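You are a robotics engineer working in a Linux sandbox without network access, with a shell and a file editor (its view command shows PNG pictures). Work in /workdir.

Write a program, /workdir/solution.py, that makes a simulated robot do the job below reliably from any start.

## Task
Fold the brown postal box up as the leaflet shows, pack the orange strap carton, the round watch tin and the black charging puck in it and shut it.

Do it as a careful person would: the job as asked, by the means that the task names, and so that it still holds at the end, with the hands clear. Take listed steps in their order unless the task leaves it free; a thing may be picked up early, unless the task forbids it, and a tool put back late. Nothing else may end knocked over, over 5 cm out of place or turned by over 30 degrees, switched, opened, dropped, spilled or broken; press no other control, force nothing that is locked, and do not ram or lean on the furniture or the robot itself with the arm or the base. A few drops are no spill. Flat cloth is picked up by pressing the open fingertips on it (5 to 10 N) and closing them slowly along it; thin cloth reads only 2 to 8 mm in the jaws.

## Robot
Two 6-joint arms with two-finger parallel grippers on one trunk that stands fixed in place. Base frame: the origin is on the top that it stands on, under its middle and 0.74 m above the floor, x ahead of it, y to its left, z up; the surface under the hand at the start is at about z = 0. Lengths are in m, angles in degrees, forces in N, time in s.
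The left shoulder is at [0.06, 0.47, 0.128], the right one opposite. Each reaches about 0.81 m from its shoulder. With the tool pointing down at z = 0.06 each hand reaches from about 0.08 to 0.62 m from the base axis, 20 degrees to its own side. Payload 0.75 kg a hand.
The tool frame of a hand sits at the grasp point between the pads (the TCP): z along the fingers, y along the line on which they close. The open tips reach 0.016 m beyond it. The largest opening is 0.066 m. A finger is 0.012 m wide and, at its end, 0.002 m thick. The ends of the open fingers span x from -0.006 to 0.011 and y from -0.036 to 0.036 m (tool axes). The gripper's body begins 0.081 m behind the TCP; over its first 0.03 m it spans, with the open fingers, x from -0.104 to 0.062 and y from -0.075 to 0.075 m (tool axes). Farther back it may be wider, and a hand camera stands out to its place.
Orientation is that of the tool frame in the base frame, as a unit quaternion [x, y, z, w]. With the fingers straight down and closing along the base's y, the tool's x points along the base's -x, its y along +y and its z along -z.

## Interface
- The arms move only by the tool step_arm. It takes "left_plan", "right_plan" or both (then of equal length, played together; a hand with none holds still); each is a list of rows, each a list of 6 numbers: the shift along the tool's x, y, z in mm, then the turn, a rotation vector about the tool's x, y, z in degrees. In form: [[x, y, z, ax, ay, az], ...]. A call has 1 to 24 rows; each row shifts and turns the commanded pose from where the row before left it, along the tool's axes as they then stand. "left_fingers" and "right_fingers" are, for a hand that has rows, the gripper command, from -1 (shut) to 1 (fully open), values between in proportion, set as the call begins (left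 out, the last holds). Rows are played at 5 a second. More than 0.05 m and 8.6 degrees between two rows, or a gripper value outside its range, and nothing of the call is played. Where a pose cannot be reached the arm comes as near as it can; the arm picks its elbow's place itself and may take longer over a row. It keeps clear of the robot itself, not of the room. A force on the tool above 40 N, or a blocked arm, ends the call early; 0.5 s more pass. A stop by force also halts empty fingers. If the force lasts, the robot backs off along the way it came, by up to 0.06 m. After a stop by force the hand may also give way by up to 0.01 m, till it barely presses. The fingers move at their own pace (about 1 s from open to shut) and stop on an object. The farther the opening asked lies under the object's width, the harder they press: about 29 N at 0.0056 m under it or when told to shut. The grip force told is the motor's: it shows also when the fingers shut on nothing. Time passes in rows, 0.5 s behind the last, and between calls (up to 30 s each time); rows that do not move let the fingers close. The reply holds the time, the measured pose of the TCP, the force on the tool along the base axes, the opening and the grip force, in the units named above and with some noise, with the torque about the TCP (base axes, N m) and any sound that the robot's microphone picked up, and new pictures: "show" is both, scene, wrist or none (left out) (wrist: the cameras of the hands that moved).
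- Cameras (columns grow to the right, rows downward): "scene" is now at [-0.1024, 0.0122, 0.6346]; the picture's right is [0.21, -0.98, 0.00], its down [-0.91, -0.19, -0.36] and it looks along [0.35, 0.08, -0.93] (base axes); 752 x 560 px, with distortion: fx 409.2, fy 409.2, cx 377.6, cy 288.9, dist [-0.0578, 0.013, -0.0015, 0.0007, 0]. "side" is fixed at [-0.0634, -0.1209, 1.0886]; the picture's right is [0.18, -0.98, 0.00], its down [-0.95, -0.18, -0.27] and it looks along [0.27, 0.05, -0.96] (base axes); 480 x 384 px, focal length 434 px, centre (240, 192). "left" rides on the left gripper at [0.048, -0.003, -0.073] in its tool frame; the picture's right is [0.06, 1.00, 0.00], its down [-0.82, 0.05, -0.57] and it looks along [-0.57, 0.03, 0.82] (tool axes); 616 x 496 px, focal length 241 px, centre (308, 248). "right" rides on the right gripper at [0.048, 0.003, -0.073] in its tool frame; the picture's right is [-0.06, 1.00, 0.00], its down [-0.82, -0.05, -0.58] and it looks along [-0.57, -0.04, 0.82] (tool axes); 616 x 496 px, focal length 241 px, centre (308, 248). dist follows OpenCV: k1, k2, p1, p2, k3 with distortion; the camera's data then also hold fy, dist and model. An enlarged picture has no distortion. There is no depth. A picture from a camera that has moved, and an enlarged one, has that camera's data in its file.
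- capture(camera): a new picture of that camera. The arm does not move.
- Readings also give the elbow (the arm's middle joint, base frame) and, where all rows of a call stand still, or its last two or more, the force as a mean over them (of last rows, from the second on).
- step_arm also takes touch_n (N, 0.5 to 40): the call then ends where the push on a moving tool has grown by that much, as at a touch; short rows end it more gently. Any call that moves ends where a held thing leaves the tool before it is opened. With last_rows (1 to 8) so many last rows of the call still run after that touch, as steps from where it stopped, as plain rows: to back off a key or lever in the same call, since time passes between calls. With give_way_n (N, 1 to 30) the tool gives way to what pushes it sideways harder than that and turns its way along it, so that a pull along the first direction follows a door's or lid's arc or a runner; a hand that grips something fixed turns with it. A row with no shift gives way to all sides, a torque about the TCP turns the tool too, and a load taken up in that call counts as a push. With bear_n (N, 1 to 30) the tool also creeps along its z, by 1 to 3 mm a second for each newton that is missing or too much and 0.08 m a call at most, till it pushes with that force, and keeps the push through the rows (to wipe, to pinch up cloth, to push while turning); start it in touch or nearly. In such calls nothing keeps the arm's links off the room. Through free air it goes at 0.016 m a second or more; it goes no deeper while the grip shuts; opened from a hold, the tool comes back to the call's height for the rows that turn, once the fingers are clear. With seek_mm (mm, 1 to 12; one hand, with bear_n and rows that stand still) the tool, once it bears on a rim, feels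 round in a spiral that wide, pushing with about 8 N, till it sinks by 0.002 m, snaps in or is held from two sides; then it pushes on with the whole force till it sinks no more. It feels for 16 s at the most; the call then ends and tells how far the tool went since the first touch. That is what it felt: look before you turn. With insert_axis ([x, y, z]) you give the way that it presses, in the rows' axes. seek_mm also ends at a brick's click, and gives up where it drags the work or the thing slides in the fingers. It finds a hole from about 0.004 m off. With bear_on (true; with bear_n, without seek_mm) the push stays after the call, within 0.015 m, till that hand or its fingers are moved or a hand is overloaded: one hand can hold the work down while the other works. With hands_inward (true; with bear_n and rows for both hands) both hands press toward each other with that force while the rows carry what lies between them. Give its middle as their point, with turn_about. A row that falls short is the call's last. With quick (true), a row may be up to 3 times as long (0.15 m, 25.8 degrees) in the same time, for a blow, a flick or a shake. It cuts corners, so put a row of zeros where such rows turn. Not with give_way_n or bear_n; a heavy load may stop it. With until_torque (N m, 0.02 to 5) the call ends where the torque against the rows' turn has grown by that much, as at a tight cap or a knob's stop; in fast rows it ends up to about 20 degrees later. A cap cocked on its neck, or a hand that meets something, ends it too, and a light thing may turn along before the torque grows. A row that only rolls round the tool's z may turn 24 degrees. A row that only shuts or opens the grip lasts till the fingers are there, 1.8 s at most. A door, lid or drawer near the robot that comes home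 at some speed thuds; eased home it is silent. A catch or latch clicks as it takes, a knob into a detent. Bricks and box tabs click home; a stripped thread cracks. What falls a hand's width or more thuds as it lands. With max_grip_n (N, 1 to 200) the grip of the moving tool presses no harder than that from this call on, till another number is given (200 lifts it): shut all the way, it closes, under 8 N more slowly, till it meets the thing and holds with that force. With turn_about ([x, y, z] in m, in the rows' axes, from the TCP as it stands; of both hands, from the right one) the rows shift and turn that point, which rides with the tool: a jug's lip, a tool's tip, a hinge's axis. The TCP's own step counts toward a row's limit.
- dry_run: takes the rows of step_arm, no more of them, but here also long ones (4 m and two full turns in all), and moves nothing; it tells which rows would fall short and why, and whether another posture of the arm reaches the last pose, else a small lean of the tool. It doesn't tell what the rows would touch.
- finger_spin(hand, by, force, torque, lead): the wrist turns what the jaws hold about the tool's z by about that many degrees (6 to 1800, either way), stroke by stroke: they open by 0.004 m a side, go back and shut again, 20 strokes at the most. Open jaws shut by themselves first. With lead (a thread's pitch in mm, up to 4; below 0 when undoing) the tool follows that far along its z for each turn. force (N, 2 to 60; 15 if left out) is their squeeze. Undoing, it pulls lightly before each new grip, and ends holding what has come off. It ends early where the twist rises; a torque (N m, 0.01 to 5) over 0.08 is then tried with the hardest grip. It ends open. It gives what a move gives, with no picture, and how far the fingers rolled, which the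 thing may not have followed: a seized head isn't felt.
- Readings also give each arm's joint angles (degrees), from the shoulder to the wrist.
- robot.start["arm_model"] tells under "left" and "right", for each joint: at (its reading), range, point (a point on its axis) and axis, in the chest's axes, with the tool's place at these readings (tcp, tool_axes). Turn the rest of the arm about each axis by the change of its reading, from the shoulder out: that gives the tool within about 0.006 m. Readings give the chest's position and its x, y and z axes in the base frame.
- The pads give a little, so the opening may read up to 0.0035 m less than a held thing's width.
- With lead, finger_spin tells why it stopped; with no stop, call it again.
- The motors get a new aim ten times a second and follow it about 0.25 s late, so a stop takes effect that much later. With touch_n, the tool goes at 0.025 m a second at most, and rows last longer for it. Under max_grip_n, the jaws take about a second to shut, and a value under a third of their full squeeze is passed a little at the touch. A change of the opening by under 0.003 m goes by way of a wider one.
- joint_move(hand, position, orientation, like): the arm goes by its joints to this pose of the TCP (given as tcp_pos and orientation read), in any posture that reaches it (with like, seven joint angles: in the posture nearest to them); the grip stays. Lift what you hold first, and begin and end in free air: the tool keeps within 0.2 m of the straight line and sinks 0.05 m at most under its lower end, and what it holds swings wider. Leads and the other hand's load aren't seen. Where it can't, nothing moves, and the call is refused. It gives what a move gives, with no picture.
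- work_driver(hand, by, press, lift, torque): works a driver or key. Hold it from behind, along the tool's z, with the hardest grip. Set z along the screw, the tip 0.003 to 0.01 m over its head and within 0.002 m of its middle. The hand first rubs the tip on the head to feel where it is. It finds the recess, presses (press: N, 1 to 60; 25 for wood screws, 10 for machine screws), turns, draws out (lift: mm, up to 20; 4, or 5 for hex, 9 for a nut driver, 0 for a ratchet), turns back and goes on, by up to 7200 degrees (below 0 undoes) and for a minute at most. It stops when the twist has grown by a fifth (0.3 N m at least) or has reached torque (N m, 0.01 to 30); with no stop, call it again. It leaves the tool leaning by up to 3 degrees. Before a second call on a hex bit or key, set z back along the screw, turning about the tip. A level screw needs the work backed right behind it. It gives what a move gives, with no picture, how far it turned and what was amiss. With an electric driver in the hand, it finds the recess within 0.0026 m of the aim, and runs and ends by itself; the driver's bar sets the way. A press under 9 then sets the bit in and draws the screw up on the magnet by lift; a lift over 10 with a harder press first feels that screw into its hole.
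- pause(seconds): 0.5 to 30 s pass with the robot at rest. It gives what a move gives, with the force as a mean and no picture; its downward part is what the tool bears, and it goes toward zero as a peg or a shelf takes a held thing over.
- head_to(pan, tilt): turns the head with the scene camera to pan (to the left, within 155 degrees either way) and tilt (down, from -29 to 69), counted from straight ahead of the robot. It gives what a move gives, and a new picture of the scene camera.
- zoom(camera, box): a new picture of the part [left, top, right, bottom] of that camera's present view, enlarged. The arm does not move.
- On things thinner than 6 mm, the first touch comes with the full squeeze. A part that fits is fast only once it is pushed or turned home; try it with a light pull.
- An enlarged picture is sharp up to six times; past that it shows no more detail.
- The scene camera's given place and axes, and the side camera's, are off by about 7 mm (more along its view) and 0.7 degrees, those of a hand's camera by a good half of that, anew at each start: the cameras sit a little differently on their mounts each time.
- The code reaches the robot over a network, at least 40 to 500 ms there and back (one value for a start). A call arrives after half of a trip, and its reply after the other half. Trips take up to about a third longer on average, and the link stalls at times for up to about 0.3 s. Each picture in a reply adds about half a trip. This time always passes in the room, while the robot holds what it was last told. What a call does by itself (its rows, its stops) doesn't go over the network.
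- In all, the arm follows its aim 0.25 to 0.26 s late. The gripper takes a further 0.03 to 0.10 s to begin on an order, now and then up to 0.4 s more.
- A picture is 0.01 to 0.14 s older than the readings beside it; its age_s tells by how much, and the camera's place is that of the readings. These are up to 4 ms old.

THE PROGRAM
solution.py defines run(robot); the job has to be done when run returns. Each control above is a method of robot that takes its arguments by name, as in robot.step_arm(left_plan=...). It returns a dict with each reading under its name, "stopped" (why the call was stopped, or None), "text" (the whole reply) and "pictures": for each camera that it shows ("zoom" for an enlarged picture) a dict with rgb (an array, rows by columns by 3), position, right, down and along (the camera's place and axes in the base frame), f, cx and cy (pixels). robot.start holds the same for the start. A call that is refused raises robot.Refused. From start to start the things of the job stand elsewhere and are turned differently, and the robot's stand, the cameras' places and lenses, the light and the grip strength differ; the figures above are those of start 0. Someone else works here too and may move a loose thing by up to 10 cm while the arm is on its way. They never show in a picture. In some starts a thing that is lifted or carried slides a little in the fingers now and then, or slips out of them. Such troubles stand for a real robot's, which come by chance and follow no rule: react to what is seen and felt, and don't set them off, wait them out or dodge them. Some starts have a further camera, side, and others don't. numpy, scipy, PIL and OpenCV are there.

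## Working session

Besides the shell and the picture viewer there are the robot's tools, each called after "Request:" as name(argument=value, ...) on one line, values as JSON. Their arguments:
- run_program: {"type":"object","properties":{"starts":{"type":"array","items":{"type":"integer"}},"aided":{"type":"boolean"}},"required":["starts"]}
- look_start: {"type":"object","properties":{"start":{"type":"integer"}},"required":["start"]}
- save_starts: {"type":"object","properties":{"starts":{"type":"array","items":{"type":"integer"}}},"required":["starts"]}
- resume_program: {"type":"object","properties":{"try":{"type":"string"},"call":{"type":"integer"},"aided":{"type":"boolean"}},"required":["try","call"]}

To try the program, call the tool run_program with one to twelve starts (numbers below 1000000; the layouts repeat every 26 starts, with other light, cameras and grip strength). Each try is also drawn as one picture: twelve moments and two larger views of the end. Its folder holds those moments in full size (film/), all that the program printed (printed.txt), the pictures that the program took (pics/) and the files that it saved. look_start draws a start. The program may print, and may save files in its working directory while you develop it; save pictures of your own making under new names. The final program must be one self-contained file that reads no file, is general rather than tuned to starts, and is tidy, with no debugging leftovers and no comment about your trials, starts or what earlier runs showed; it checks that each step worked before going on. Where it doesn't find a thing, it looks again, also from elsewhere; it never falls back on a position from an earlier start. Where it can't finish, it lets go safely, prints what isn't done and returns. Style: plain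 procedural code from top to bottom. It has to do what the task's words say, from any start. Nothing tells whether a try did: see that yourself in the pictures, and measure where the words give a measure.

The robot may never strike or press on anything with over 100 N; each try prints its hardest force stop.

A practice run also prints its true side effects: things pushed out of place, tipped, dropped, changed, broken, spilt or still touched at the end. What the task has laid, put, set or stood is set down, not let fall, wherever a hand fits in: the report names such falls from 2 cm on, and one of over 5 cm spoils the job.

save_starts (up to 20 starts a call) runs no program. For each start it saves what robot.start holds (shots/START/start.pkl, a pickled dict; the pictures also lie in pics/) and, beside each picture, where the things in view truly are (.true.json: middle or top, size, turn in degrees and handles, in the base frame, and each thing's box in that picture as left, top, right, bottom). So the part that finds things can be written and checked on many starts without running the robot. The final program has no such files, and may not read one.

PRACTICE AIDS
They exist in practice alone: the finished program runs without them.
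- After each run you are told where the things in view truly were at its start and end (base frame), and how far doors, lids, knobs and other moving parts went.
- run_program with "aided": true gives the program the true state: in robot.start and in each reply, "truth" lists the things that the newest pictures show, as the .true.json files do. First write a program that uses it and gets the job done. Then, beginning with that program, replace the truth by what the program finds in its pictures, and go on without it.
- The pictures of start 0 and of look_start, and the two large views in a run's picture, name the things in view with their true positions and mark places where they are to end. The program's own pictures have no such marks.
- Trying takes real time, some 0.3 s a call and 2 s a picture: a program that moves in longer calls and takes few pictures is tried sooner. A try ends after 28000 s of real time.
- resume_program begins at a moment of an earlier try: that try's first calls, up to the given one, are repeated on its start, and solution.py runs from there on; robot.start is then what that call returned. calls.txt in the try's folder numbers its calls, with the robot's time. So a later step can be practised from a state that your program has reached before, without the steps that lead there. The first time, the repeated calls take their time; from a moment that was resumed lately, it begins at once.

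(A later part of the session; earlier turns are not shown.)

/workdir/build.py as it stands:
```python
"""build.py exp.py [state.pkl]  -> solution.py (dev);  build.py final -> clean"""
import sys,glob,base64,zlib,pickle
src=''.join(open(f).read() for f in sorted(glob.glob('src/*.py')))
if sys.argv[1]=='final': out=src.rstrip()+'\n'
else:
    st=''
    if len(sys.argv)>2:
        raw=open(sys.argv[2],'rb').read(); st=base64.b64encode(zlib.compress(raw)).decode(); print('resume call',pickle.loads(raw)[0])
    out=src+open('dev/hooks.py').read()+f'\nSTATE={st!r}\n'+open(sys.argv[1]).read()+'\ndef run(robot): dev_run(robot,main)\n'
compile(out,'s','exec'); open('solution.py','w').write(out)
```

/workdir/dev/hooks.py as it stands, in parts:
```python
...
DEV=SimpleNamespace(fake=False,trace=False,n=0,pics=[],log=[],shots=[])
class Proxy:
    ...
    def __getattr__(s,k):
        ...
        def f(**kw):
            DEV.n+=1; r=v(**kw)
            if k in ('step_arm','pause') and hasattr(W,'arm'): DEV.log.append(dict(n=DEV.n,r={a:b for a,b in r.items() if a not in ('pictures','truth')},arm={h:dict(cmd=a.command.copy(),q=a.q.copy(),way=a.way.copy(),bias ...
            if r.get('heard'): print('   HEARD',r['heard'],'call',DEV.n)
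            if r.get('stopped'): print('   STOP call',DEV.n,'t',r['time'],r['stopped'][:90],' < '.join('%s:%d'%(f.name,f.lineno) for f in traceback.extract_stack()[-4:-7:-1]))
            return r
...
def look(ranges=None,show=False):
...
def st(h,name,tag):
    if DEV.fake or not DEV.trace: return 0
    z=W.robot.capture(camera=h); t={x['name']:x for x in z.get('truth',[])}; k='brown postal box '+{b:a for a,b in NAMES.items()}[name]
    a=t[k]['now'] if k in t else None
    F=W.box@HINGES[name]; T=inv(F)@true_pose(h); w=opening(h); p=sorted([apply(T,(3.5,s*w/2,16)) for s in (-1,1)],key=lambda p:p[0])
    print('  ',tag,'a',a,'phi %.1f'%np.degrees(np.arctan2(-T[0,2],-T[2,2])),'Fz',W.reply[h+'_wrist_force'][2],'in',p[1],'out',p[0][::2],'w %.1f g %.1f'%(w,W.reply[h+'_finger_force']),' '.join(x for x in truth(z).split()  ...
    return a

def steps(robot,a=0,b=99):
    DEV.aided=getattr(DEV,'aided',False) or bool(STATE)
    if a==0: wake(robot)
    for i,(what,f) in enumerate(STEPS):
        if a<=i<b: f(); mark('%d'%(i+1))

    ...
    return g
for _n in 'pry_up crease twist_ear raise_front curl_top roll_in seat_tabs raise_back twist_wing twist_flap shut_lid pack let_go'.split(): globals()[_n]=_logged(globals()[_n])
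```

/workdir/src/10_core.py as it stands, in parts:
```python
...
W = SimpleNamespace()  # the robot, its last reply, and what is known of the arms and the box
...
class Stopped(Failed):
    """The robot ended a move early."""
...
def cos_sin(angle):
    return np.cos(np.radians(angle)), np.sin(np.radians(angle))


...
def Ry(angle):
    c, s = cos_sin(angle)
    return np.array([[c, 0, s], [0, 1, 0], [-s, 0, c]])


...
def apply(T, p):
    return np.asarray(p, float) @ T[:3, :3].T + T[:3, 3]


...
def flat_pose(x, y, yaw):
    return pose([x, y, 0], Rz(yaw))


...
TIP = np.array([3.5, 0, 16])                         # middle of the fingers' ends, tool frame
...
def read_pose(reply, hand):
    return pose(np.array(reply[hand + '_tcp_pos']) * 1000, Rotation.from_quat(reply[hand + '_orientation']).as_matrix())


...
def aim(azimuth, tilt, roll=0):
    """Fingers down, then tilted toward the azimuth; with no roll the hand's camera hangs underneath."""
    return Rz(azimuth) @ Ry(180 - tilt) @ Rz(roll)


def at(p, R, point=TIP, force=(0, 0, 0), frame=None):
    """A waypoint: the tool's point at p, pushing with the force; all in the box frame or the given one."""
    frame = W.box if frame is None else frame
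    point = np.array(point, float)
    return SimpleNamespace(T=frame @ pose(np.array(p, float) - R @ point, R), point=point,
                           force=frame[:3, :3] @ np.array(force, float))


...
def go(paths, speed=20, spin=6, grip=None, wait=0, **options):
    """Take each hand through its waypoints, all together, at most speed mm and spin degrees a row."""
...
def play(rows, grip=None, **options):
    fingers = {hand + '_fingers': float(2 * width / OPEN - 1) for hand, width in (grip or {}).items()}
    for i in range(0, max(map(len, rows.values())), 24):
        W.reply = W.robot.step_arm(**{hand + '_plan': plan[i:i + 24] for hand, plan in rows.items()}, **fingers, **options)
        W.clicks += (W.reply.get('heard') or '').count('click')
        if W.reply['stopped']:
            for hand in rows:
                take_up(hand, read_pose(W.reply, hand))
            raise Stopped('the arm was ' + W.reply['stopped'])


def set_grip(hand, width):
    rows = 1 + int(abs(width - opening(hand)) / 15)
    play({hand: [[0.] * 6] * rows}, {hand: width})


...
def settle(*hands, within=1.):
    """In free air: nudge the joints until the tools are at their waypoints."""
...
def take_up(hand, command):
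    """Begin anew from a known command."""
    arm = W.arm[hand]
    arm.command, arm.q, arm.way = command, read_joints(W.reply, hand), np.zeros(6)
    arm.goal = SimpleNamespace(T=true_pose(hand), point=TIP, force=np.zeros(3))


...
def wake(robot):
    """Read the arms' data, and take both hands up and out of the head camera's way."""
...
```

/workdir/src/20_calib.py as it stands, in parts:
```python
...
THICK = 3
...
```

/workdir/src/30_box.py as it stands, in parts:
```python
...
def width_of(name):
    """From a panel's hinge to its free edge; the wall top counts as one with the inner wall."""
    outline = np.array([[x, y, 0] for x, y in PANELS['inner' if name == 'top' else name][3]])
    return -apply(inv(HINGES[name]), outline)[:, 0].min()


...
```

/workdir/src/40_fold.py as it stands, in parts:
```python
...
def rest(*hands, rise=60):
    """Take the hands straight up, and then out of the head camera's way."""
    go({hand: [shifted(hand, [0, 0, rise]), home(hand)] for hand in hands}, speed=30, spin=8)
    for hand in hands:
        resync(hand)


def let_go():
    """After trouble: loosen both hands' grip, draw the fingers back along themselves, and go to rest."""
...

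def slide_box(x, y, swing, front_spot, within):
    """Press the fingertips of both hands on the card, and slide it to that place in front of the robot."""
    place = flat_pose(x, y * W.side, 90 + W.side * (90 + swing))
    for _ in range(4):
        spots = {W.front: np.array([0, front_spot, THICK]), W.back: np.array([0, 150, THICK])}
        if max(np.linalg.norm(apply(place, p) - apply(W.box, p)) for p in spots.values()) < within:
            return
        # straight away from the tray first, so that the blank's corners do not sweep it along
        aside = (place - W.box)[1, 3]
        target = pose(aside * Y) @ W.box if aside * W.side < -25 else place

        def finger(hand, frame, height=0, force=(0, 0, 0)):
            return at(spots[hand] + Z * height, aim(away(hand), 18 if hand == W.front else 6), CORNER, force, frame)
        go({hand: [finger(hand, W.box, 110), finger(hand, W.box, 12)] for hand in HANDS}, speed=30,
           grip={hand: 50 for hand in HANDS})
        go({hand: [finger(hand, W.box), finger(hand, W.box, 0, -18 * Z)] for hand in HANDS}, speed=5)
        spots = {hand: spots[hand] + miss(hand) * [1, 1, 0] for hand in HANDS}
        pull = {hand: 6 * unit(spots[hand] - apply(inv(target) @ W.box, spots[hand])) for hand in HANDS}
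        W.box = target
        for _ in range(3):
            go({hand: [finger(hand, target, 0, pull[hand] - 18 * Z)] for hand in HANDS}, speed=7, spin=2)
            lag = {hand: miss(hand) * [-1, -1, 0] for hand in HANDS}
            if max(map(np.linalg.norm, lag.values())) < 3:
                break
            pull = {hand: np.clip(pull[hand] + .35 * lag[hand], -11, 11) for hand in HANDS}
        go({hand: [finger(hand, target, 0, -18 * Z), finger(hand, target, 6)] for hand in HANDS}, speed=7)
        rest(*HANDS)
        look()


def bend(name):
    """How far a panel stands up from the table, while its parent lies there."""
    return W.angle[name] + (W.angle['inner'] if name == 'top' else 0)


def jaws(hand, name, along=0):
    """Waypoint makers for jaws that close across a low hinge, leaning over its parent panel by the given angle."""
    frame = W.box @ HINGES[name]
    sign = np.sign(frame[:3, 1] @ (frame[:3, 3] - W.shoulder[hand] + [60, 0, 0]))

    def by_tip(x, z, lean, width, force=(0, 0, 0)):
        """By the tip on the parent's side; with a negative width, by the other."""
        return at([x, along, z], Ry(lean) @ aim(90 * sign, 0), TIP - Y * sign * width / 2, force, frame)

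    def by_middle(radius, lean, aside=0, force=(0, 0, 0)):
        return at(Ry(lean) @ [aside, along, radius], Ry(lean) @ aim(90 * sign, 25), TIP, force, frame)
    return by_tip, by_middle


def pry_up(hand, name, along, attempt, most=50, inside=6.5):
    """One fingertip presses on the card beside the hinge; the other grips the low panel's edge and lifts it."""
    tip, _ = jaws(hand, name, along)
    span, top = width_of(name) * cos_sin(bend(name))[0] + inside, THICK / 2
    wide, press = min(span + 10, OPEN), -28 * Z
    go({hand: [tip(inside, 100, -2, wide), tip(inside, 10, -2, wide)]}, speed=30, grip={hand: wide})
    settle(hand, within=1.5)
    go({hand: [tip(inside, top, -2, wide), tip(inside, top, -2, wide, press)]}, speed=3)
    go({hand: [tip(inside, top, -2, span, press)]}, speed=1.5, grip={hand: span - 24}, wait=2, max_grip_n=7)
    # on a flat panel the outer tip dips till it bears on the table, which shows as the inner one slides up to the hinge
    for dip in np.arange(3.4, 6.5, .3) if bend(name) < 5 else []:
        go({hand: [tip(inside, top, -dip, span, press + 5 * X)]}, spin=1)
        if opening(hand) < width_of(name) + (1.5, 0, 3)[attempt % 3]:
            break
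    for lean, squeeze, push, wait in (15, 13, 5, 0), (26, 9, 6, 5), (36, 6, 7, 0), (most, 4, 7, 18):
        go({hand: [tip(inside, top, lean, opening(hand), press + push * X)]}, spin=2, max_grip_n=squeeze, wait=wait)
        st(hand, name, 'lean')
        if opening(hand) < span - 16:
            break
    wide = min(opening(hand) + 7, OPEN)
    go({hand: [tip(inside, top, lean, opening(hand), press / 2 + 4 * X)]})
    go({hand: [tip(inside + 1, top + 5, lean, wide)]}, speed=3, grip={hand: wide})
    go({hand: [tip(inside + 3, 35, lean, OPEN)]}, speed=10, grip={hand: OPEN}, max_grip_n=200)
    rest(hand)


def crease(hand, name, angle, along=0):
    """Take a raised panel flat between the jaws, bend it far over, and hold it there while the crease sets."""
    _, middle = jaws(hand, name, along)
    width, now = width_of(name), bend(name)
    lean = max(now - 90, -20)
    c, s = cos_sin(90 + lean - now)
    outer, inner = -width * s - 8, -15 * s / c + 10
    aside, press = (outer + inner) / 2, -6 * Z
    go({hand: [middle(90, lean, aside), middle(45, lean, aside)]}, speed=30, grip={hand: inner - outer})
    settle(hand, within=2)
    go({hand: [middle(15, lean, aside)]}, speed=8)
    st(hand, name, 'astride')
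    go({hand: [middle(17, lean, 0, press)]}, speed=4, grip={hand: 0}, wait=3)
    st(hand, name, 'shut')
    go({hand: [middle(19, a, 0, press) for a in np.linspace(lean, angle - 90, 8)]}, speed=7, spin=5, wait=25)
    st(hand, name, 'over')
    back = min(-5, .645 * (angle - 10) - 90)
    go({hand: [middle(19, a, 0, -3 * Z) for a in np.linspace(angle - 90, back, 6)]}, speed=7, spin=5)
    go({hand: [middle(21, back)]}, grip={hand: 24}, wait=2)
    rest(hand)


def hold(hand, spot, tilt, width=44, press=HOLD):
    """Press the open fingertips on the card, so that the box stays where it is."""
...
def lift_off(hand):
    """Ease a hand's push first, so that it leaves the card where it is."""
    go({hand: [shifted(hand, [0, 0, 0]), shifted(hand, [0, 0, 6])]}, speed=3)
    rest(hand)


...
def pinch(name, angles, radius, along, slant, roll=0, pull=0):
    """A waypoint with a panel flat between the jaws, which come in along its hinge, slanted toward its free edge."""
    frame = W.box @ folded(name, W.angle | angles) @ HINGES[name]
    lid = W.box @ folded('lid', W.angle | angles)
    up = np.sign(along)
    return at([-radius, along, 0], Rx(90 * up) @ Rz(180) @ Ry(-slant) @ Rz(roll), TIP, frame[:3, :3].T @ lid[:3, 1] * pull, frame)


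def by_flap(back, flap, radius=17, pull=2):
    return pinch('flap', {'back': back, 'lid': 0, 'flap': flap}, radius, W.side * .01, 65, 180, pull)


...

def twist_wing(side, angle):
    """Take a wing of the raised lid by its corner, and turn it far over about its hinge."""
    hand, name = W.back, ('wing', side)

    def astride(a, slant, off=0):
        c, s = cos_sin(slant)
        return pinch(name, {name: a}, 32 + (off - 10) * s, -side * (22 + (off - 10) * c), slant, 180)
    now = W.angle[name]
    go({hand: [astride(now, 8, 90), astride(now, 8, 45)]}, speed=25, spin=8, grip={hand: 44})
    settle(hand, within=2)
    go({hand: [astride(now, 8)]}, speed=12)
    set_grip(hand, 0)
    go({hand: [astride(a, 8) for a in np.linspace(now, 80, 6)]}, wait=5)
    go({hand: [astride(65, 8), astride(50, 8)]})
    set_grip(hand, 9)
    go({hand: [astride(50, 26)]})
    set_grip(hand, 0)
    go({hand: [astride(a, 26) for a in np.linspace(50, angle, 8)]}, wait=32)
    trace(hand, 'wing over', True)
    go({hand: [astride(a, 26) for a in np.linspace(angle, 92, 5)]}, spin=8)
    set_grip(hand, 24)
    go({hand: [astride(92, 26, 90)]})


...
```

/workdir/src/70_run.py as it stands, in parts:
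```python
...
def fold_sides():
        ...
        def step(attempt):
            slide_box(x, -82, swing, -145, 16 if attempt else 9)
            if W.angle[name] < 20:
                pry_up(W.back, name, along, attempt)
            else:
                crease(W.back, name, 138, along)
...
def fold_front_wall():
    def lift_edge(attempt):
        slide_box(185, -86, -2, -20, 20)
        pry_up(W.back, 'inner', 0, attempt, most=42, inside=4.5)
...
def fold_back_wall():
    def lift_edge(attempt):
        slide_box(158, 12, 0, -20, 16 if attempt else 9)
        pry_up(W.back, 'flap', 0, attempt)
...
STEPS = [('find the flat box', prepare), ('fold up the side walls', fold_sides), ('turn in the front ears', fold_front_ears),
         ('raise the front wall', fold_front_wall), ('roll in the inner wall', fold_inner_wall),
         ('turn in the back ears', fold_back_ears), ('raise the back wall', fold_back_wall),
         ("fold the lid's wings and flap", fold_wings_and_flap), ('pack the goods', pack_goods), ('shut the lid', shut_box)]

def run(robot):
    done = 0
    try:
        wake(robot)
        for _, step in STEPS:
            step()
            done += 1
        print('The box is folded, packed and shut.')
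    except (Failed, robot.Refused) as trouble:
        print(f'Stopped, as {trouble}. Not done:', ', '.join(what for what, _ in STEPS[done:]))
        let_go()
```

```bash
cd /workdir; python3 - <<'EOF'
import re
p='src/40_fold.py'; s=open(p).read()
s=s.replace('''def jaws(hand, name, along=0):''','''def jaws(hand, name, along=0, tilt=25):''')
s=s.replace('''Ry(lean) @ aim(90 * sign, 25), TIP, force, frame)''','''Ry(lean) @ aim(90 * sign, tilt), TIP, force, frame)''')
old=s[s.index('def crease('):s.index("    go({hand: [middle(19, a, 0, press) for a in np.linspace(lean, angle - 90, 8)]}")]
new='''def scoop(hand, name, middle):
    """Take a raised panel flat between the jaws; returns the lean at which they hold it."""
    now = bend(name)
    lean = max(now - 90, -20)
    c, s = cos_sin(90 + lean - now)
    outer, inner = -width_of(name) * s - 8, -15 * s / c + 10
    aside = (outer + inner) / 2
    go({hand: [middle(90, lean, aside), middle(45, lean, aside)]}, speed=30, grip={hand: inner - outer})
    settle(hand, within=2)
    go({hand: [middle(15, lean, aside)]}, speed=8)
    go({hand: [middle(17, lean, 0, -6 * Z)]}, speed=4, grip={hand: 0}, wait=3)
    return lean


def crease(hand, name, angle, along=0):
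    """Bend a raised panel far over, and hold it there while the crease sets."""
    _, middle = jaws(hand, name, along)
    lean, press = scoop(hand, name, middle), -6 * Z
'''
s=s.replace(old,new)
s=s.replace("    st(hand, name, 'over')\n","")
old=s[s.index('def by_flap('):s.index('def twist_wing(')]
new='''def by_flap(back, flap, radius=17, pull=2, tilt=25):
    return pinch('flap', {'back': back, 'lid': 0, 'flap': flap}, radius, W.side * .01, 90 - tilt, 180, pull)


def raise_back():
    """Take the lid by its raised end and carry it up, till the back wall stands against the ears."""
    hand, tilt = W.back, -15
    scoop(hand, 'flap', jaws(hand, 'flap', 0, tilt)[1])
    hold(W.front, (-30 * W.side, 4, THICK), 23)
    go({hand: [by_flap(back, max(0, 70 - .85 * back), tilt=tilt) for back in range(0, 93, 7)]}, speed=12, wait=20)
    go({hand: [by_flap(back, -3, tilt=tilt) for back in (84, 76, 68, 60)]}, speed=12)
    set_grip(hand, 40)
    go({hand: [by_flap(60, -3, 80, 0, tilt)]})
    rest(hand)
    lift_off(W.front)


'''
s=s.replace(old,new)
s=s.replace('''def slide_box(x, y, swing, front_spot, within):
    """Press the fingertips of both hands on the card, and slide it to that place in front of the robot."""
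    place = flat_pose(x, y * W.side, 90 + W.side * (90 + swing))
    for _ in range(4):
        spots = {W.front: np.array([0, front_spot, THICK]), W.back: np.array([0, 150, THICK])}
        if max(np.linalg.norm(apply(place, p) - apply(W.box, p)) for p in spots.values()) < within:
            return
''','''def box_place(x, y, swing=0):
    """The box's pose at that distance ahead of the robot and to the front hand's side, its front toward that hand."""
    return flat_pose(x, y * W.side, 90 + W.side * (90 + swing))


def off_place(place):
    return max(np.linalg.norm(apply(place, p) - apply(W.box, p)) for p in (-90 * Y, 150 * Y))


def slide_box(place, front_spot, within):
    """Press the fingertips of both hands on the card, and slide it to that place."""
    for _ in range(4):
        if off_place(place) < within:
            return
        spots = {W.front: np.array([0, front_spot, THICK]), W.back: np.array([0, 150, THICK])}
''')
s=s.replace('''def pry_up(''','''def carry_box(place, within):
    """Take the box by its finished front wall, and draw it to that place."""
    def astride(height, frame):
        return at((0, -68, height), aim(90 + 90 * W.side, 0), frame=frame)
    hand = W.front
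    for _ in range(3):
        if off_place(place) < within:
            return
        go({hand: [astride(130, W.box), astride(62, W.box)]}, speed=30, spin=8, grip={hand: 36})
        settle(hand, within=2)
        go({hand: [astride(30, W.box)]}, speed=10)
        set_grip(hand, 0)
        go({hand: [astride(32, W.box), astride(32, place)]}, speed=10, spin=2)
        W.box = place
        settle(hand)
        go({hand: [astride(30, place)]})
        set_grip(hand, 36)
        rest(hand)
        look()


def pry_up(''',1)
open(p,'w').write(s)

p='src/70_run.py'; s=open(p).read()
s=s.replace("slide_box(x, -82, swing, -145, 16 if attempt else 9)","slide_box(box_place(x, -82, swing), -145, 16 if attempt else 9)")
s=s.replace("slide_box(185, -86, -2, -20, 20)","slide_box(box_place(185, -86, -2), -20, 20)")
s=s.replace("slide_box(158, 12, 0, -20, 16 if attempt else 9)","carry_box(box_place(162, 14), 16 if attempt else 9)")
open(p,'w').write(s)

p='src/10_core.py'; s=open(p).read()
s=s.replace('''        if W.reply['stopped']:
            for hand in rows:
                take_up(hand, read_pose(W.reply, hand))
            raise Stopped('the arm was ' + W.reply['stopped'])''','''        if W.reply['stopped'] or 'out of reach' in W.reply['text']:
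            for hand in rows:
                take_up(hand, read_pose(W.reply, hand))
            raise Stopped('the arm was ' + (W.reply['stopped'] or 'out of reach'))''')
open(p,'w').write(s)
p='dev/hooks.py'; s=open(p).read()
s=s.replace("'pry_up crease ","'pry_up carry_box crease ")
s=s.replace("            if r.get('stopped'):","            if 'out of reach' in r.get('text',''): print('   REACH call',DEV.n,[l for l in r['text'].split('\\n') if 'out of reach' in l][0][-110:],' < '.join('%s:%d'%(f.name,f.lineno) for f in traceback.extract_stack()[-4:-7:-1]))\n            if r.get('stopped'):")
open(p,'w').write(s)
EOF
cat > /tmp/e1.py <<'EOF'
def main(robot):
    carry_box(box_place(162,14),9)
    print(W.arm['left'].q.round())
    pry_up(W.back,'flap',0,0); W.angle['flap']=27
    raise_back()
EOF
python3 dev/dry.py runs/053_start13/state_6.pkl /tmp/e1.py; python3 dev/dry.py runs/053_start6/state_6.pkl /tmp/e1.py
```

```text
[-22. -33. 117.  -3.  96.  22.]
r rest:14 < pry_up:136 < g:144 {'jump': -15} [22, -33, 117, 2, 97, -22]
time 111.00000000000001
[-23. -33. 116.   0.  96.  22.]
l pry_up:118 < g:144 < main:4 {'tray': -15} [-62, -9, 143, -1, 45, -62]
l pry_up:120 < g:144 < main:4 {'tray': -23} [-62, -8, 143, -1, 42, -62]
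l pry_up:121 < g:144 < main:4 {'tray': -23} [-63, -7, 143, -1, 42, -63]
l pry_up:124 < g:144 < main:4 {'tray': -26} [-61, -9, 146, -5, 38, -58]
l pry_up:128 < g:144 < main:4 {'tray': -25} [-75, 27, 107, 12, 94, -80]
l pry_up:133 < g:144 < main:4 {'tray': -23} [-75, 27, 107, 12, 94, -80]
l pry_up:134 < g:144 < main:4 {'tray': -24} [-75, 26, 108, 12, 95, -80]
l pry_up:135 < g:144 < main:4 {'tray': -15} [-75, 21, 107, 12, 100, -78]
l rest:14 < pry_up:136 < g:144 {'jump': -15} [-23, -33, 116, 0, 96, 22]
l scoop:146 < raise_back:331 < g:144 {'tray': 6} [-38, -15, 147, -32, 52, -15]
l scoop:148 < raise_back:331 < g:144 {'tray': -22} [-40, -8, 148, -36, 45, -11]
l scoop:149 < raise_back:331 < g:144 {'tray': -15} [-44, -7, 145, -35, 46, -16]
l raise_back:333 < g:144 < main:5 {'tray': -8} [-69, 18, 69, -14, 99, -71]
time 111.40000000000002
```

```bash
cd /workdir; python3 - <<'EOF'
p='src/70_run.py'; s=open(p).read()
s=s.replace('''def run(robot):
    done = 0
    try:
        wake(robot)
        for _, step in STEPS:
            step()
''','''def do(step):
    """After a stop that the step itself could not deal with, let go and take it up once more."""
    try:
        step()
    except Stopped as trouble:
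        print('Letting go to try again:', trouble)
        let_go()
        step()


def run(robot):
    done = 0
    try:
        wake(robot)
        for _, step in STEPS:
            do(step)
''')
open(p,'w').write(s)
p='dev/hooks.py'; s=open(p).read()
s=s.replace("if a<=i<b: f(); mark","if a<=i<b: do(f); mark")
open(p,'w').write(s)
EOF
echo 'def main(robot): steps(robot)' > exp.py; python3 build.py exp.py
```

```text
(no output)
```

Request:
run_program(starts=[1,13,30,31,33,34,35,36,37,38,40,41], aided=true)

```text
start 1: the program ran to its end; ended at 1317 s after 669 calls; force stops 0; side effects: none; picture: runs/054_start1/film.png
truly, at the start (base frame, m): brown postal box middle [0.219, -0.103, 0.002], turned -178.0 degrees; orange strap carton middle [0.136, 0.248, 0.013], turned -176.0 degrees; brown postal box inside top [0.219, -0.105, 0.003], turned -178.0 degrees; round watch tin middle [0.137, 0.172, 0.014], turned -179.0 degrees; black charging puck middle [0.134, 0.32, 0.013], turned -179.0 degrees; brown postal box left front ear middle [0.326, -0.002, 0.002], turned to -0.0 degrees (shut 90.0, open 0.0); postal box leaflet middle [0.465, 0.042, 0.133], turned -90.0 degrees; brown postal box front wall middle [0.215, -0.008, 0.002], turned to -0.0 degrees (shut 90.0, open 0.0); brown postal box wall top middle [0.214, 0.02, 0.002], turned to -0.0 degrees (shut 90.0, open 0.0); brown postal box inner wall middle [0.213, 0.047, 0.002], turned to 0.0 degrees (shut 90.0, open 0.0); brown postal box left side middle [0.33, -0.099, 0.002], turned to 0.0 degrees (shut 90.0, open 0.0); brown postal box right front ear middle [0.105, -0.01, 0.002], turned to -0.0 degrees (shut 90.0, open 0.0); brown postal box left back ear middle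 [0.333, -0.194, 0.002], turned to 0.0 degrees (shut 90.0, open 0.0); brown postal box back wall middle [0.223, -0.199, 0.002], turned to -0.0 degrees (shut 90.0, open 0.0); brown postal box right side middle [0.108, -0.108, 0.002], turned to 0.0 degrees (shut 90.0, open 0.0); brown postal box right back ear middle [0.112, -0.203, 0.002], turned to 0.0 degrees (shut 90.0, open 0.0)
truly, at the end (base frame, m): brown postal box middle [0.184, 0.032, 0.002], turned 176.0 degrees; orange strap carton middle [0.178, 0.033, 0.012], turned 86.0 degrees; brown postal box inside top [0.184, 0.03, 0.003], turned 176.0 degrees; round watch tin middle [0.224, 0.017, 0.013], turned -128.0 degrees; black charging puck middle [0.137, 0.023, 0.012], turned -128.0 degrees; goods tray middle [0.136, 0.248, 0.006], turned -179.0 degrees; brown postal box wall top middle [0.189, 0.1, 0.05], turned to 90.7 degrees (shut 90.0, open 0.0); brown postal box front wall middle [0.189, 0.104, 0.026], turned to 89.4 degrees (shut 90.0, open 0.0); brown postal box left front ear middle [0.247, 0.096, 0.026], turned to 89.6 degrees (shut 90.0, open 0.0); brown postal box inner wall middle [0.189, 0.097, 0.026], turned to 88.4 degrees (shut 90.0, open 0.0); brown postal box lid flap middle [0.189, 0.093, 0.026], turned to 87.2 degrees (shut 90.0, open 0.0); brown postal box right front ear middle [0.132, 0.104, 0.026], turned to 89.6 degrees (shut 90.0, open 0.0); brown postal box left back ear middle [0.239, -0.04, 0.026], turned to 89.5 degrees (shut 90.0, open 0.0); brown postal box back wall middle [0.179, -0.04, 0.026], turned to 88.9 degrees (shut 90.0, open 0.0); brown postal box lid middle [0.184, 0.026, 0.048], turned to 92.8 degrees (shut 90.0, open 0.0); brown postal box left side middle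 [0.271, 0.026, 0.026], turned to 89.4 degrees (shut 90.0, open 0.0)
truly, parts that move: brown postal box left front ear turns from 90 (shut) to 0 (open) degrees: -0 at the start, -6 to 147.6 on the way, 89.6 at the end; brown postal box front wall turns from 90 (shut) to 0 (open) degrees: -0 at the start, -0.2 to 90.9 on the way, 89.4 at the end; brown postal box wall top turns from 90 (shut) to 0 (open) degrees: -0 at the start, -0.2 to 110.4 on the way, 90.7 at the end; brown postal box inner wall turns from 90 (shut) to 0 (open) degrees: 0 at the start, -0.1 to 106.9 on the way, 88.4 at the end; brown postal box left side turns from 90 (shut) to 0 (open) degrees: 0 at the start, 0 to 138.8 on the way, 89.4 at the end; brown postal box right front ear turns from 90 (shut) to 0 (open) degrees: -0 at the start, -4.6 to 147.9 on the way, 89.6 at the end; brown postal box left back ear turns from 90 (shut) to 0 (open) degrees: 0 at the start, -6.2 to 147.9 on the way, 89.5 at the end; brown postal box back wall turns from 90 (shut) to 0 (open) degrees: -0 at the start, -1.8 to 90.6 on the way, 88.9 at the end
== mark 10 call 669 t 1317.0

start 13: the program ran to its end; ended at 1150 s after 795 calls; force stops 1, the hardest at 44 N; side effects: none; picture: runs/054_start13/film.png
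truly, at the start (base frame, m): brown postal box middle [0.183, -0.071, 0.002], turned 157.0 degrees; orange strap carton middle [0.164, 0.262, 0.013], turned 138.0 degrees; brown postal box inside top [0.182, -0.072, 0.003], turned 157.0 degrees; round watch tin middle [0.11, 0.208, 0.014], turned 135.0 degrees; black charging puck middle [0.215, 0.313, 0.013], turned 135.0 degrees; brown postal box left lid wing middle [0.199, -0.284, 0.002], turned to 0.0 degrees (shut 90.0, open 0.0); brown postal box left back ear middle [0.246, -0.202, 0.002], turned to 0.0 degrees (shut 90.0, open 0.0); goods tray middle [0.164, 0.262, 0.006], turned 135.0 degrees; brown postal box lid flap middle [0.074, -0.321, 0.002], turned to 0.0 degrees (shut 90.0, open 0.0); brown postal box lid middle [0.108, -0.242, 0.002], turned to 0.0 degrees (shut 90.0, open 0.0); brown postal box left side middle [0.284, -0.115, 0.002], turned to 0.0 degrees (shut 90.0, open 0.0); brown postal box back wall middle [0.144, -0.159, 0.002], turned to -0.0 degrees (shut 90.0, open 0.0)
truly, at the end (base frame, m): brown postal box middle [0.172, 0.028, 0.002], turned 176.0 degrees; orange strap carton middle [0.166, 0.029, 0.012], turned 86.0 degrees; brown postal box inside top [0.172, 0.026, 0.003], turned 176.0 degrees; round watch tin middle [0.213, 0.01, 0.013], turned -173.0 degrees; black charging puck middle [0.124, 0.018, 0.012], turned -174.0 degrees; goods tray middle [0.164, 0.262, 0.006], turned 135.0 degrees; brown postal box wall top middle [0.177, 0.096, 0.049], turned to 94.4 degrees (shut 90.0, open 0.0); brown postal box front wall middle [0.177, 0.099, 0.026], turned to 89.4 degrees (shut 90.0, open 0.0); brown postal box left front ear middle [0.234, 0.092, 0.026], turned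 to 89.6 degrees (shut 90.0, open 0.0); brown postal box lid flap middle [0.176, 0.088, 0.033], turned to 88.1 degrees (shut 90.0, open 0.0); brown postal box inner wall middle [0.176, 0.092, 0.025], turned to 84.7 degrees (shut 90.0, open 0.0); brown postal box right front ear middle [0.12, 0.1, 0.025], turned to 89.6 degrees (shut 90.0, open 0.0); brown postal box left back ear middle [0.227, -0.045, 0.026], turned to 89.4 degrees (shut 90.0, open 0.0); brown postal box back wall middle [0.167, -0.045, 0.026], turned to 87.2 degrees (shut 90.0, open 0.0); brown postal box lid middle [0.171, 0.02, 0.051], turned to 91.3 degrees (shut 90.0, open 0.0); brown postal box left lid wing middle [0.254, 0.018, 0.033], turned to 87.8 degrees (shut 90.0, open 0.0)
truly, parts that move: brown postal box left lid wing turns from 90 (shut) to 0 (open) degrees: 0 at the start, 0 to 148.5 on the way, 87.8 at the end; brown postal box left back ear turns from 90 (shut) to 0 (open) degrees: 0 at the start, -4.7 to 147.3 on the way, 89.4 at the end; brown postal box lid flap turns from 90 (shut) to 0 (open) degrees: 0 at the start, -32 to 118.1 on the way, 88.1 at the end; brown postal box lid turns from 90 (shut) to 0 (open) degrees: 0 at the start, -7.9 to 91.3 on the way, 91.3 at the end; brown postal box left side turns from 90 (shut) to 0 (open) degrees: 0 at the start, 0 to 137.9 on the way, 89.8 at the end; brown postal box back wall turns from 90 (shut) to 0 (open) degrees: -0 at the start, -1.7 to 90.6 on the way, 87.2 at the end; brown postal box right lid wing turns from 90 (shut) to 0 (open) degrees: 0 at the start, 0 to 145.9 on the way, 87.9 at the end; brown postal box inner wall turns from 90 (shut) to 0 (open) degrees: 0 at the start, -0.3 to 106.6 on the way, 84.7 at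 the end
== mark 10 call 795 t 1149.5

start 30: the program ran to its end; ended at 1488 s after 764 calls; force stops 3, the hardest at 40 N; side effects: none; picture: runs/054_start30/film.png
truly, at the start (base frame, m): brown postal box middle [0.179, -0.023, 0.002], turned 172.0 degrees; orange strap carton middle [0.317, 0.341, 0.013], turned -1.0 degrees; brown postal box inside top [0.179, -0.024, 0.003], turned 172.0 degrees; round watch tin middle [0.323, 0.417, 0.014], turned -4.0 degrees; black charging puck middle [0.313, 0.269, 0.013], turned -4.0 degrees; goods tray middle [0.317, 0.341, 0.006], turned -4.0 degrees; brown postal box left lid wing middle [0.253, -0.224, 0.002], turned to 0.0 degrees (shut 90.0, open 0.0); brown postal box lid flap middle [0.143, -0.293, 0.002], turned to 0.0 degrees (shut 90.0, open 0.0); brown postal box inner wall middle [0.199, 0.126, 0.002], turned to 0.0 degrees (shut 90.0, open 0.0); postal box leaflet middle [0.437, -0.087, 0.133], turned -93.0 degrees; brown postal box wall top middle [0.195, 0.099, 0.002], turned to -0.0 degrees (shut 90.0, open 0.0); brown postal box lid middle [0.154, -0.207, 0.002], turned to 0.0 degrees (shut 90.0, open 0.0); brown postal box left back ear middle [0.276, -0.132, 0.002], turned to 0.0 degrees (shut 90.0, open 0.0); brown postal box left front ear middle [0.301, 0.059, 0.002], turned to -0.0 degrees (shut 90.0, open 0.0); brown postal box front wall middle [0.191, 0.072, 0.002], turned to -0.0 degrees (shut 90.0, open 0.0)
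truly, at the end (base frame, m): brown postal box middle [0.186, 0.062, 0.002], turned 174.0 degrees; orange strap carton middle [0.179, 0.05, 0.012], turned -96.0 degrees; brown postal box inside top [0.186, 0.06, 0.003], turned 174.0 degrees; round watch tin middle [0.223, 0.031, 0.013], turned 45.0 degrees; black charging puck middle [0.136, 0.043, 0.012], turned 45.0 degrees; goods tray middle [0.317, 0.341, 0.006], turned -4.0 degrees; brown postal box wall top middle [0.193, 0.13, 0.049], turned to 94.5 degrees (shut 90.0, open 0.0); brown postal box lid flap middle [0.171, -0.079, 0.173], turned to 68.2 degrees (shut 90.0, open 0.0); brown postal box front wall middle [0.193, 0.133, 0.026], turned to 89.4 degrees (shut 90.0, open 0.0); brown postal box left front ear middle [0.25, 0.124, 0.026], turned to 89.6 degrees (shut 90.0, open 0.0); brown postal box inner wall middle [0.192, 0.126, 0.025], turned to 84.7 degrees (shut 90.0, open 0.0); brown postal box right front ear middle [0.136, 0.136, 0.026], turned to 89.6 degrees (shut 90.0, open 0.0); brown postal box left lid wing middle [0.256, -0.061, 0.108], turned to 88.5 degrees (shut 90.0, open 0.0); brown postal box lid middle [0.172, -0.068, 0.098], turned to 20.8 degrees (shut 90.0, open 0.0); postal box leaflet middle [0.437, -0.087, 0.133], turned -93.0 degrees; brown postal box right lid wing middle [0.089, -0.044, 0.107], turned to 78.0 degrees (shut 90.0, open 0.0)
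truly, parts that move: brown postal box left lid wing turns from 90 (shut) to 0 (open) degrees: 0 at the start, 0 to 149.2 on the way, 88.5 at the end; brown postal box lid flap turns from 90 (shut) to 0 (open) degrees: 0 at the start, -32.8 to 117.3 on the way, 68.2 at the end; brown postal box inner wall turns from 90 (shut) to 0 (open) degrees: 0 at the start, -0.1 to 106.3 on the way, 84.7 at the end; brown postal box wall top turns from 90 (shut) to 0 (open) degrees: -0 at the start, -0.4 to 99.8 on the way, 94.5 at the end; brown postal box lid turns from 90 (shut) to 0 (open) degrees: 0 at the start, -11 to 41.7 on the way, 20.8 at the end; brown postal box left back ear turns from 90 (shut) to 0 (open) degrees: 0 at the start, -6 to 147.5 on the way, 104.4 at the end; brown postal box left front ear turns from 90 (shut) to 0 (open) degrees: -0 at the start, -5.8 to 147.4 on the way, 89.6 at the end; brown postal box front wall turns from 90 (shut) to 0 (open) degrees: -0 at the start, -0.3 to 90.9 on the way, 89.4 at the end
   # end dbox -0,-2,-0 Lf=90 Rf=90 F=89 T=94 I=85 lid=21 flap=68 Lw=88 Rw=78

start 31: the program ran to its end; ended at 576 s after 355 calls; force stops 0; side effects: none; picture: runs/054_start31/film.png
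truly, at the start (base frame, m): brown postal box middle [0.157, -0.07, 0.002], turned -170.0 degrees; orange strap carton middle [0.264, 0.309, 0.013], turned -156.0 degrees; brown postal box inside top [0.158, -0.071, 0.003], turned -170.0 degrees; round watch tin middle [0.291, 0.238, 0.014], turned -159.0 degrees; black charging puck middle [0.238, 0.376, 0.013], turned -159.0 degrees; goods tray middle [0.264, 0.309, 0.006], turned -159.0 degrees; brown postal box lid flap middle [0.203, -0.338, 0.002], turned to 0.0 degrees (shut 90.0, open 0.0); brown postal box left lid wing middle [0.288, -0.24, 0.002], turned to 0.0 degrees (shut 90.0, open 0.0); brown postal box lid middle [0.189, -0.253, 0.002], turned to 0.0 degrees (shut 90.0, open 0.0); postal box leaflet middle [0.442, -0.115, 0.133], turned -75.0 degrees; brown postal box left back ear middle [0.282, -0.145, 0.002], turned to 0.0 degrees (shut 90.0, open 0.0); brown postal box right lid wing middle [0.09, -0.273, 0.002], turned to 0.0 degrees (shut 90.0, open 0.0); brown postal box back wall middle [0.173, -0.164, 0.002], turned to -0.0 degrees (shut 90.0, open 0.0)
truly, at the end (base frame, m): brown postal box middle [0.193, -0.115, 0.002], turned 176.0 degrees; orange strap carton middle [0.264, 0.309, 0.013], turned -156.0 degrees; brown postal box inside top [0.193, -0.117, 0.003], turned 176.0 degrees; round watch tin middle [0.291, 0.238, 0.014], turned -159.0 degrees; black charging puck middle [0.238, 0.376, 0.013], turned -159.0 degrees; brown postal box lid flap middle [0.173, -0.386, 0.002], turned to 0.3 degrees (shut 90.0, open 0.0); goods tray middle [0.264, 0.309, 0.006], turned -159.0 degrees; brown postal box left lid wing middle [0.279, -0.311, 0.002], turned to 0.5 degrees (shut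 90.0, open 0.0); brown postal box lid middle [0.179, -0.301, 0.002], turned to -0.0 degrees (shut 90.0, open 0.0); brown postal box left back ear middle [0.276, -0.217, 0.025], turned to -0.8 degrees (shut 90.0, open 0.0); brown postal box right lid wing middle [0.079, -0.296, 0.002], turned to 0.4 degrees (shut 90.0, open 0.0); brown postal box back wall middle [0.186, -0.21, 0.002], turned to -0.0 degrees (shut 90.0, open 0.0); brown postal box right back ear middle [0.096, -0.203, 0.025], turned to -0.8 degrees (shut 90.0, open 0.0); brown postal box left side middle [0.283, -0.122, 0.025], turned to 81.3 degrees (shut 90.0, open 0.0); brown postal box right side middle [0.103, -0.108, 0.025], turned to 80.8 degrees (shut 90.0, open 0.0); postal box leaflet middle [0.458, -0.112, 0.133], turned -79.0 degrees
truly, parts that move: brown postal box lid flap turns from 90 (shut) to 0 (open) degrees: 0 at the start, 0 to 0.5 on the way, 0.3 at the end; brown postal box left lid wing turns from 90 (shut) to 0 (open) degrees: 0 at the start, 0 to 0.5 on the way, 0.5 at the end; brown postal box lid turns from 90 (shut) to 0 (open) degrees: 0 at the start, -0.3 to 2.7 on the way, -0 at the end; brown postal box left back ear turns from 90 (shut) to 0 (open) degrees: 0 at the start, -7 to 0.1 on the way, -0.8 at the end; brown postal box right lid wing turns from 90 (shut) to 0 (open) degrees: 0 at the start, 0 to 0.4 on the way, 0.4 at the end; brown postal box back wall turns from 90 (shut) to 0 (open) degrees: -0 at the start, -3.6 to 0.3 on the way, -0 at the end; brown postal box right back ear turns from 90 (shut) to 0 (open) degrees: 0 at the start, -6 to 0.3 on the way, -0.8 at the end; brown postal box inner wall turns from 90 (shut) to 0 (open) degrees: 0 at the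 start, -0.6 to 131.8 on the way, 77.7 at the end
   # end dbox 1,0,1 L=81 R=81

start 33: the program ran to its end; ended at 1243 s after 730 calls; force stops 0; side effects: none; picture: runs/054_start33/film.png
truly, at the start (base frame, m): brown postal box middle [0.182, -0.056, 0.002], turned 172.0 degrees; orange strap carton middle [0.235, 0.269, 0.013], turned -170.0 degrees; brown postal box inside top [0.182, -0.058, 0.003], turned 172.0 degrees; round watch tin middle [0.244, 0.194, 0.014], turned -173.0 degrees; black charging puck middle [0.226, 0.341, 0.013], turned -173.0 degrees; brown postal box left front ear middle [0.304, 0.026, 0.002], turned to -0.0 degrees (shut 90.0, open 0.0); brown postal box left side middle [0.292, -0.071, 0.002], turned to 0.0 degrees (shut 90.0, open 0.0); brown postal box front wall middle [0.195, 0.039, 0.002], turned to -0.0 degrees (shut 90.0, open 0.0); postal box leaflet middle [0.442, -0.12, 0.133], turned -84.0 degrees; brown postal box wall top middle [0.198, 0.066, 0.002], turned to -0.0 degrees (shut 90.0, open 0.0); brown postal box inner wall middle [0.202, 0.093, 0.002], turned to 0.0 degrees (shut 90.0, open 0.0); goods tray middle [0.235, 0.269, 0.006], turned -173.0 degrees; brown postal box left back ear middle [0.279, -0.165, 0.002], turned to 0.0 degrees (shut 90.0, open 0.0); brown postal box back wall middle [0.169, -0.151, 0.002], turned to -0.0 degrees (shut 90.0, open 0.0); brown postal box right front ear middle [0.085, 0.055, 0.002], turned to -0.0 degrees (shut 90.0, open 0.0); brown postal box right side middle [0.072, -0.042, 0.002], turned to 0.0 degrees (shut 90.0, open 0.0)
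truly, at the end (base frame, m): brown postal box middle [0.179, 0.034, 0.002], turned 176.0 degrees; orange strap carton middle [0.174, 0.034, 0.012], turned 86.0 degrees; brown postal box inside top [0.179, 0.032, 0.003], turned 176.0 degrees; round watch tin middle [0.218, 0.019, 0.013], turned -122.0 degrees; black charging puck middle [0.13, 0.024, 0.012], turned -122.0 degrees; goods tray middle [0.235, 0.269, 0.006], turned -173.0 degrees; brown postal box wall top middle [0.184, 0.102, 0.05], turned to 90.2 degrees (shut 90.0, open 0.0); brown postal box front wall middle [0.184, 0.106, 0.026], turned to 89.4 degrees (shut 90.0, open 0.0); brown postal box left front ear middle [0.241, 0.098, 0.026], turned to 89.6 degrees (shut 90.0, open 0.0); brown postal box inner wall middle [0.184, 0.099, 0.026], turned to 88.9 degrees (shut 90.0, open 0.0); brown postal box lid flap middle [0.183, 0.094, 0.03], turned to 86.8 degrees (shut 90.0, open 0.0); postal box leaflet middle [0.442, -0.12, 0.133], turned -84.0 degrees; brown postal box right front ear middle [0.127, 0.106, 0.026], turned to 89.6 degrees (shut 90.0, open 0.0); brown postal box left back ear middle [0.234, -0.038, 0.026], turned to 89.4 degrees (shut 90.0, open 0.0); brown postal box back wall middle [0.174, -0.038, 0.026], turned to 87.3 degrees (shut 90.0, open 0.0); brown postal box lid middle [0.179, 0.027, 0.049], turned to 92.7 degrees (shut 90.0, open 0.0)
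truly, parts that move: brown postal box left front ear turns from 90 (shut) to 0 (open) degrees: -0 at the start, -4.8 to 146.8 on the way, 89.6 at the end; brown postal box left side turns from 90 (shut) to 0 (open) degrees: 0 at the start, 0 to 138 on the way, 89.8 at the end; brown postal box front wall turns from 90 (shut) to 0 (open) degrees: -0 at the start, -0.2 to 90.2 on the way, 89.4 at the end; brown postal box wall top turns from 90 (shut) to 0 (open) degrees: -0 at the start, -0.6 to 90.3 on the way, 90.2 at the end; brown postal box inner wall turns from 90 (shut) to 0 (open) degrees: 0 at the start, -0.1 to 108.2 on the way, 88.9 at the end; brown postal box left back ear turns from 90 (shut) to 0 (open) degrees: 0 at the start, -5 to 147 on the way, 89.4 at the end; brown postal box back wall turns from 90 (shut) to 0 (open) degrees: -0 at the start, -2.5 to 90.5 on the way, 87.3 at the end; brown postal box right front ear turns from 90 (shut) to 0 (open) degrees: -0 at the start, -4 to 147 on the way, 89.6 at the end
== mark 10 call 730 t 1243.2

start 34: the program ran to its end; ended at 1155 s after 698 calls; force stops 0; side effects: none; picture: runs/054_start34/film.png
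truly, at the start (base frame, m): brown postal box middle [0.214, -0.1, 0.002], turned -165.0 degrees; orange strap carton middle [0.236, 0.317, 0.013], turned -174.0 degrees; brown postal box inside top [0.214, -0.101, 0.003], turned -165.0 degrees; round watch tin middle [0.24, 0.241, 0.014], turned -177.0 degrees; black charging puck middle [0.232, 0.389, 0.013], turned -177.0 degrees; brown postal box lid flap middle [0.285, -0.362, 0.002], turned to 0.0 degrees (shut 90.0, open 0.0); brown postal box left lid wing middle [0.36, -0.256, 0.002], turned to 0.0 degrees (shut 90.0, open 0.0); goods tray middle [0.236, 0.317, 0.006], turned -177.0 degrees; brown postal box lid middle [0.263, -0.28, 0.002], turned to 0.0 degrees (shut 90.0, open 0.0); brown postal box right lid wing middle [0.167, -0.309, 0.002], turned to 0.0 degrees (shut 90.0, open 0.0); brown postal box left back ear middle [0.345, -0.163, 0.002], turned to 0.0 degrees (shut 90.0, open 0.0); brown postal box back wall middle [0.239, -0.192, 0.002], turned to -0.0 degrees (shut 90.0, open 0.0); brown postal box right back ear middle [0.132, -0.221, 0.002], turned to 0.0 degrees (shut 90.0, open 0.0)
truly, at the end (base frame, m): brown postal box middle [0.176, 0.024, 0.002], turned 177.0 degrees; orange strap carton middle [0.17, 0.023, 0.012], turned 87.0 degrees; brown postal box inside top [0.176, 0.023, 0.003], turned 177.0 degrees; round watch tin middle [0.216, 0.01, 0.013], turned -124.0 degrees; black charging puck middle [0.128, 0.015, 0.012], turned -124.0 degrees; goods tray middle [0.236, 0.317, 0.006], turned -177.0 degrees; brown postal box wall top middle [0.179, 0.093, 0.05], turned to 87.5 degrees (shut 90.0, open 0.0); brown postal box front wall middle [0.179, 0.096, 0.026], turned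 to 89.4 degrees (shut 90.0, open 0.0); brown postal box left front ear middle [0.237, 0.09, 0.026], turned to 89.6 degrees (shut 90.0, open 0.0); brown postal box inner wall middle [0.179, 0.089, 0.026], turned to 91.7 degrees (shut 90.0, open 0.0); brown postal box lid flap middle [0.179, 0.084, 0.031], turned to 87.4 degrees (shut 90.0, open 0.0); brown postal box right front ear middle [0.122, 0.095, 0.026], turned to 89.6 degrees (shut 90.0, open 0.0); brown postal box left back ear middle [0.232, -0.047, 0.026], turned to 89.4 degrees (shut 90.0, open 0.0); brown postal box back wall middle [0.172, -0.048, 0.026], turned to 87.3 degrees (shut 90.0, open 0.0); brown postal box lid middle [0.175, 0.017, 0.05], turned to 92.1 degrees (shut 90.0, open 0.0); brown postal box left lid wing middle [0.258, 0.016, 0.032], turned to 87.7 degrees (shut 90.0, open 0.0)
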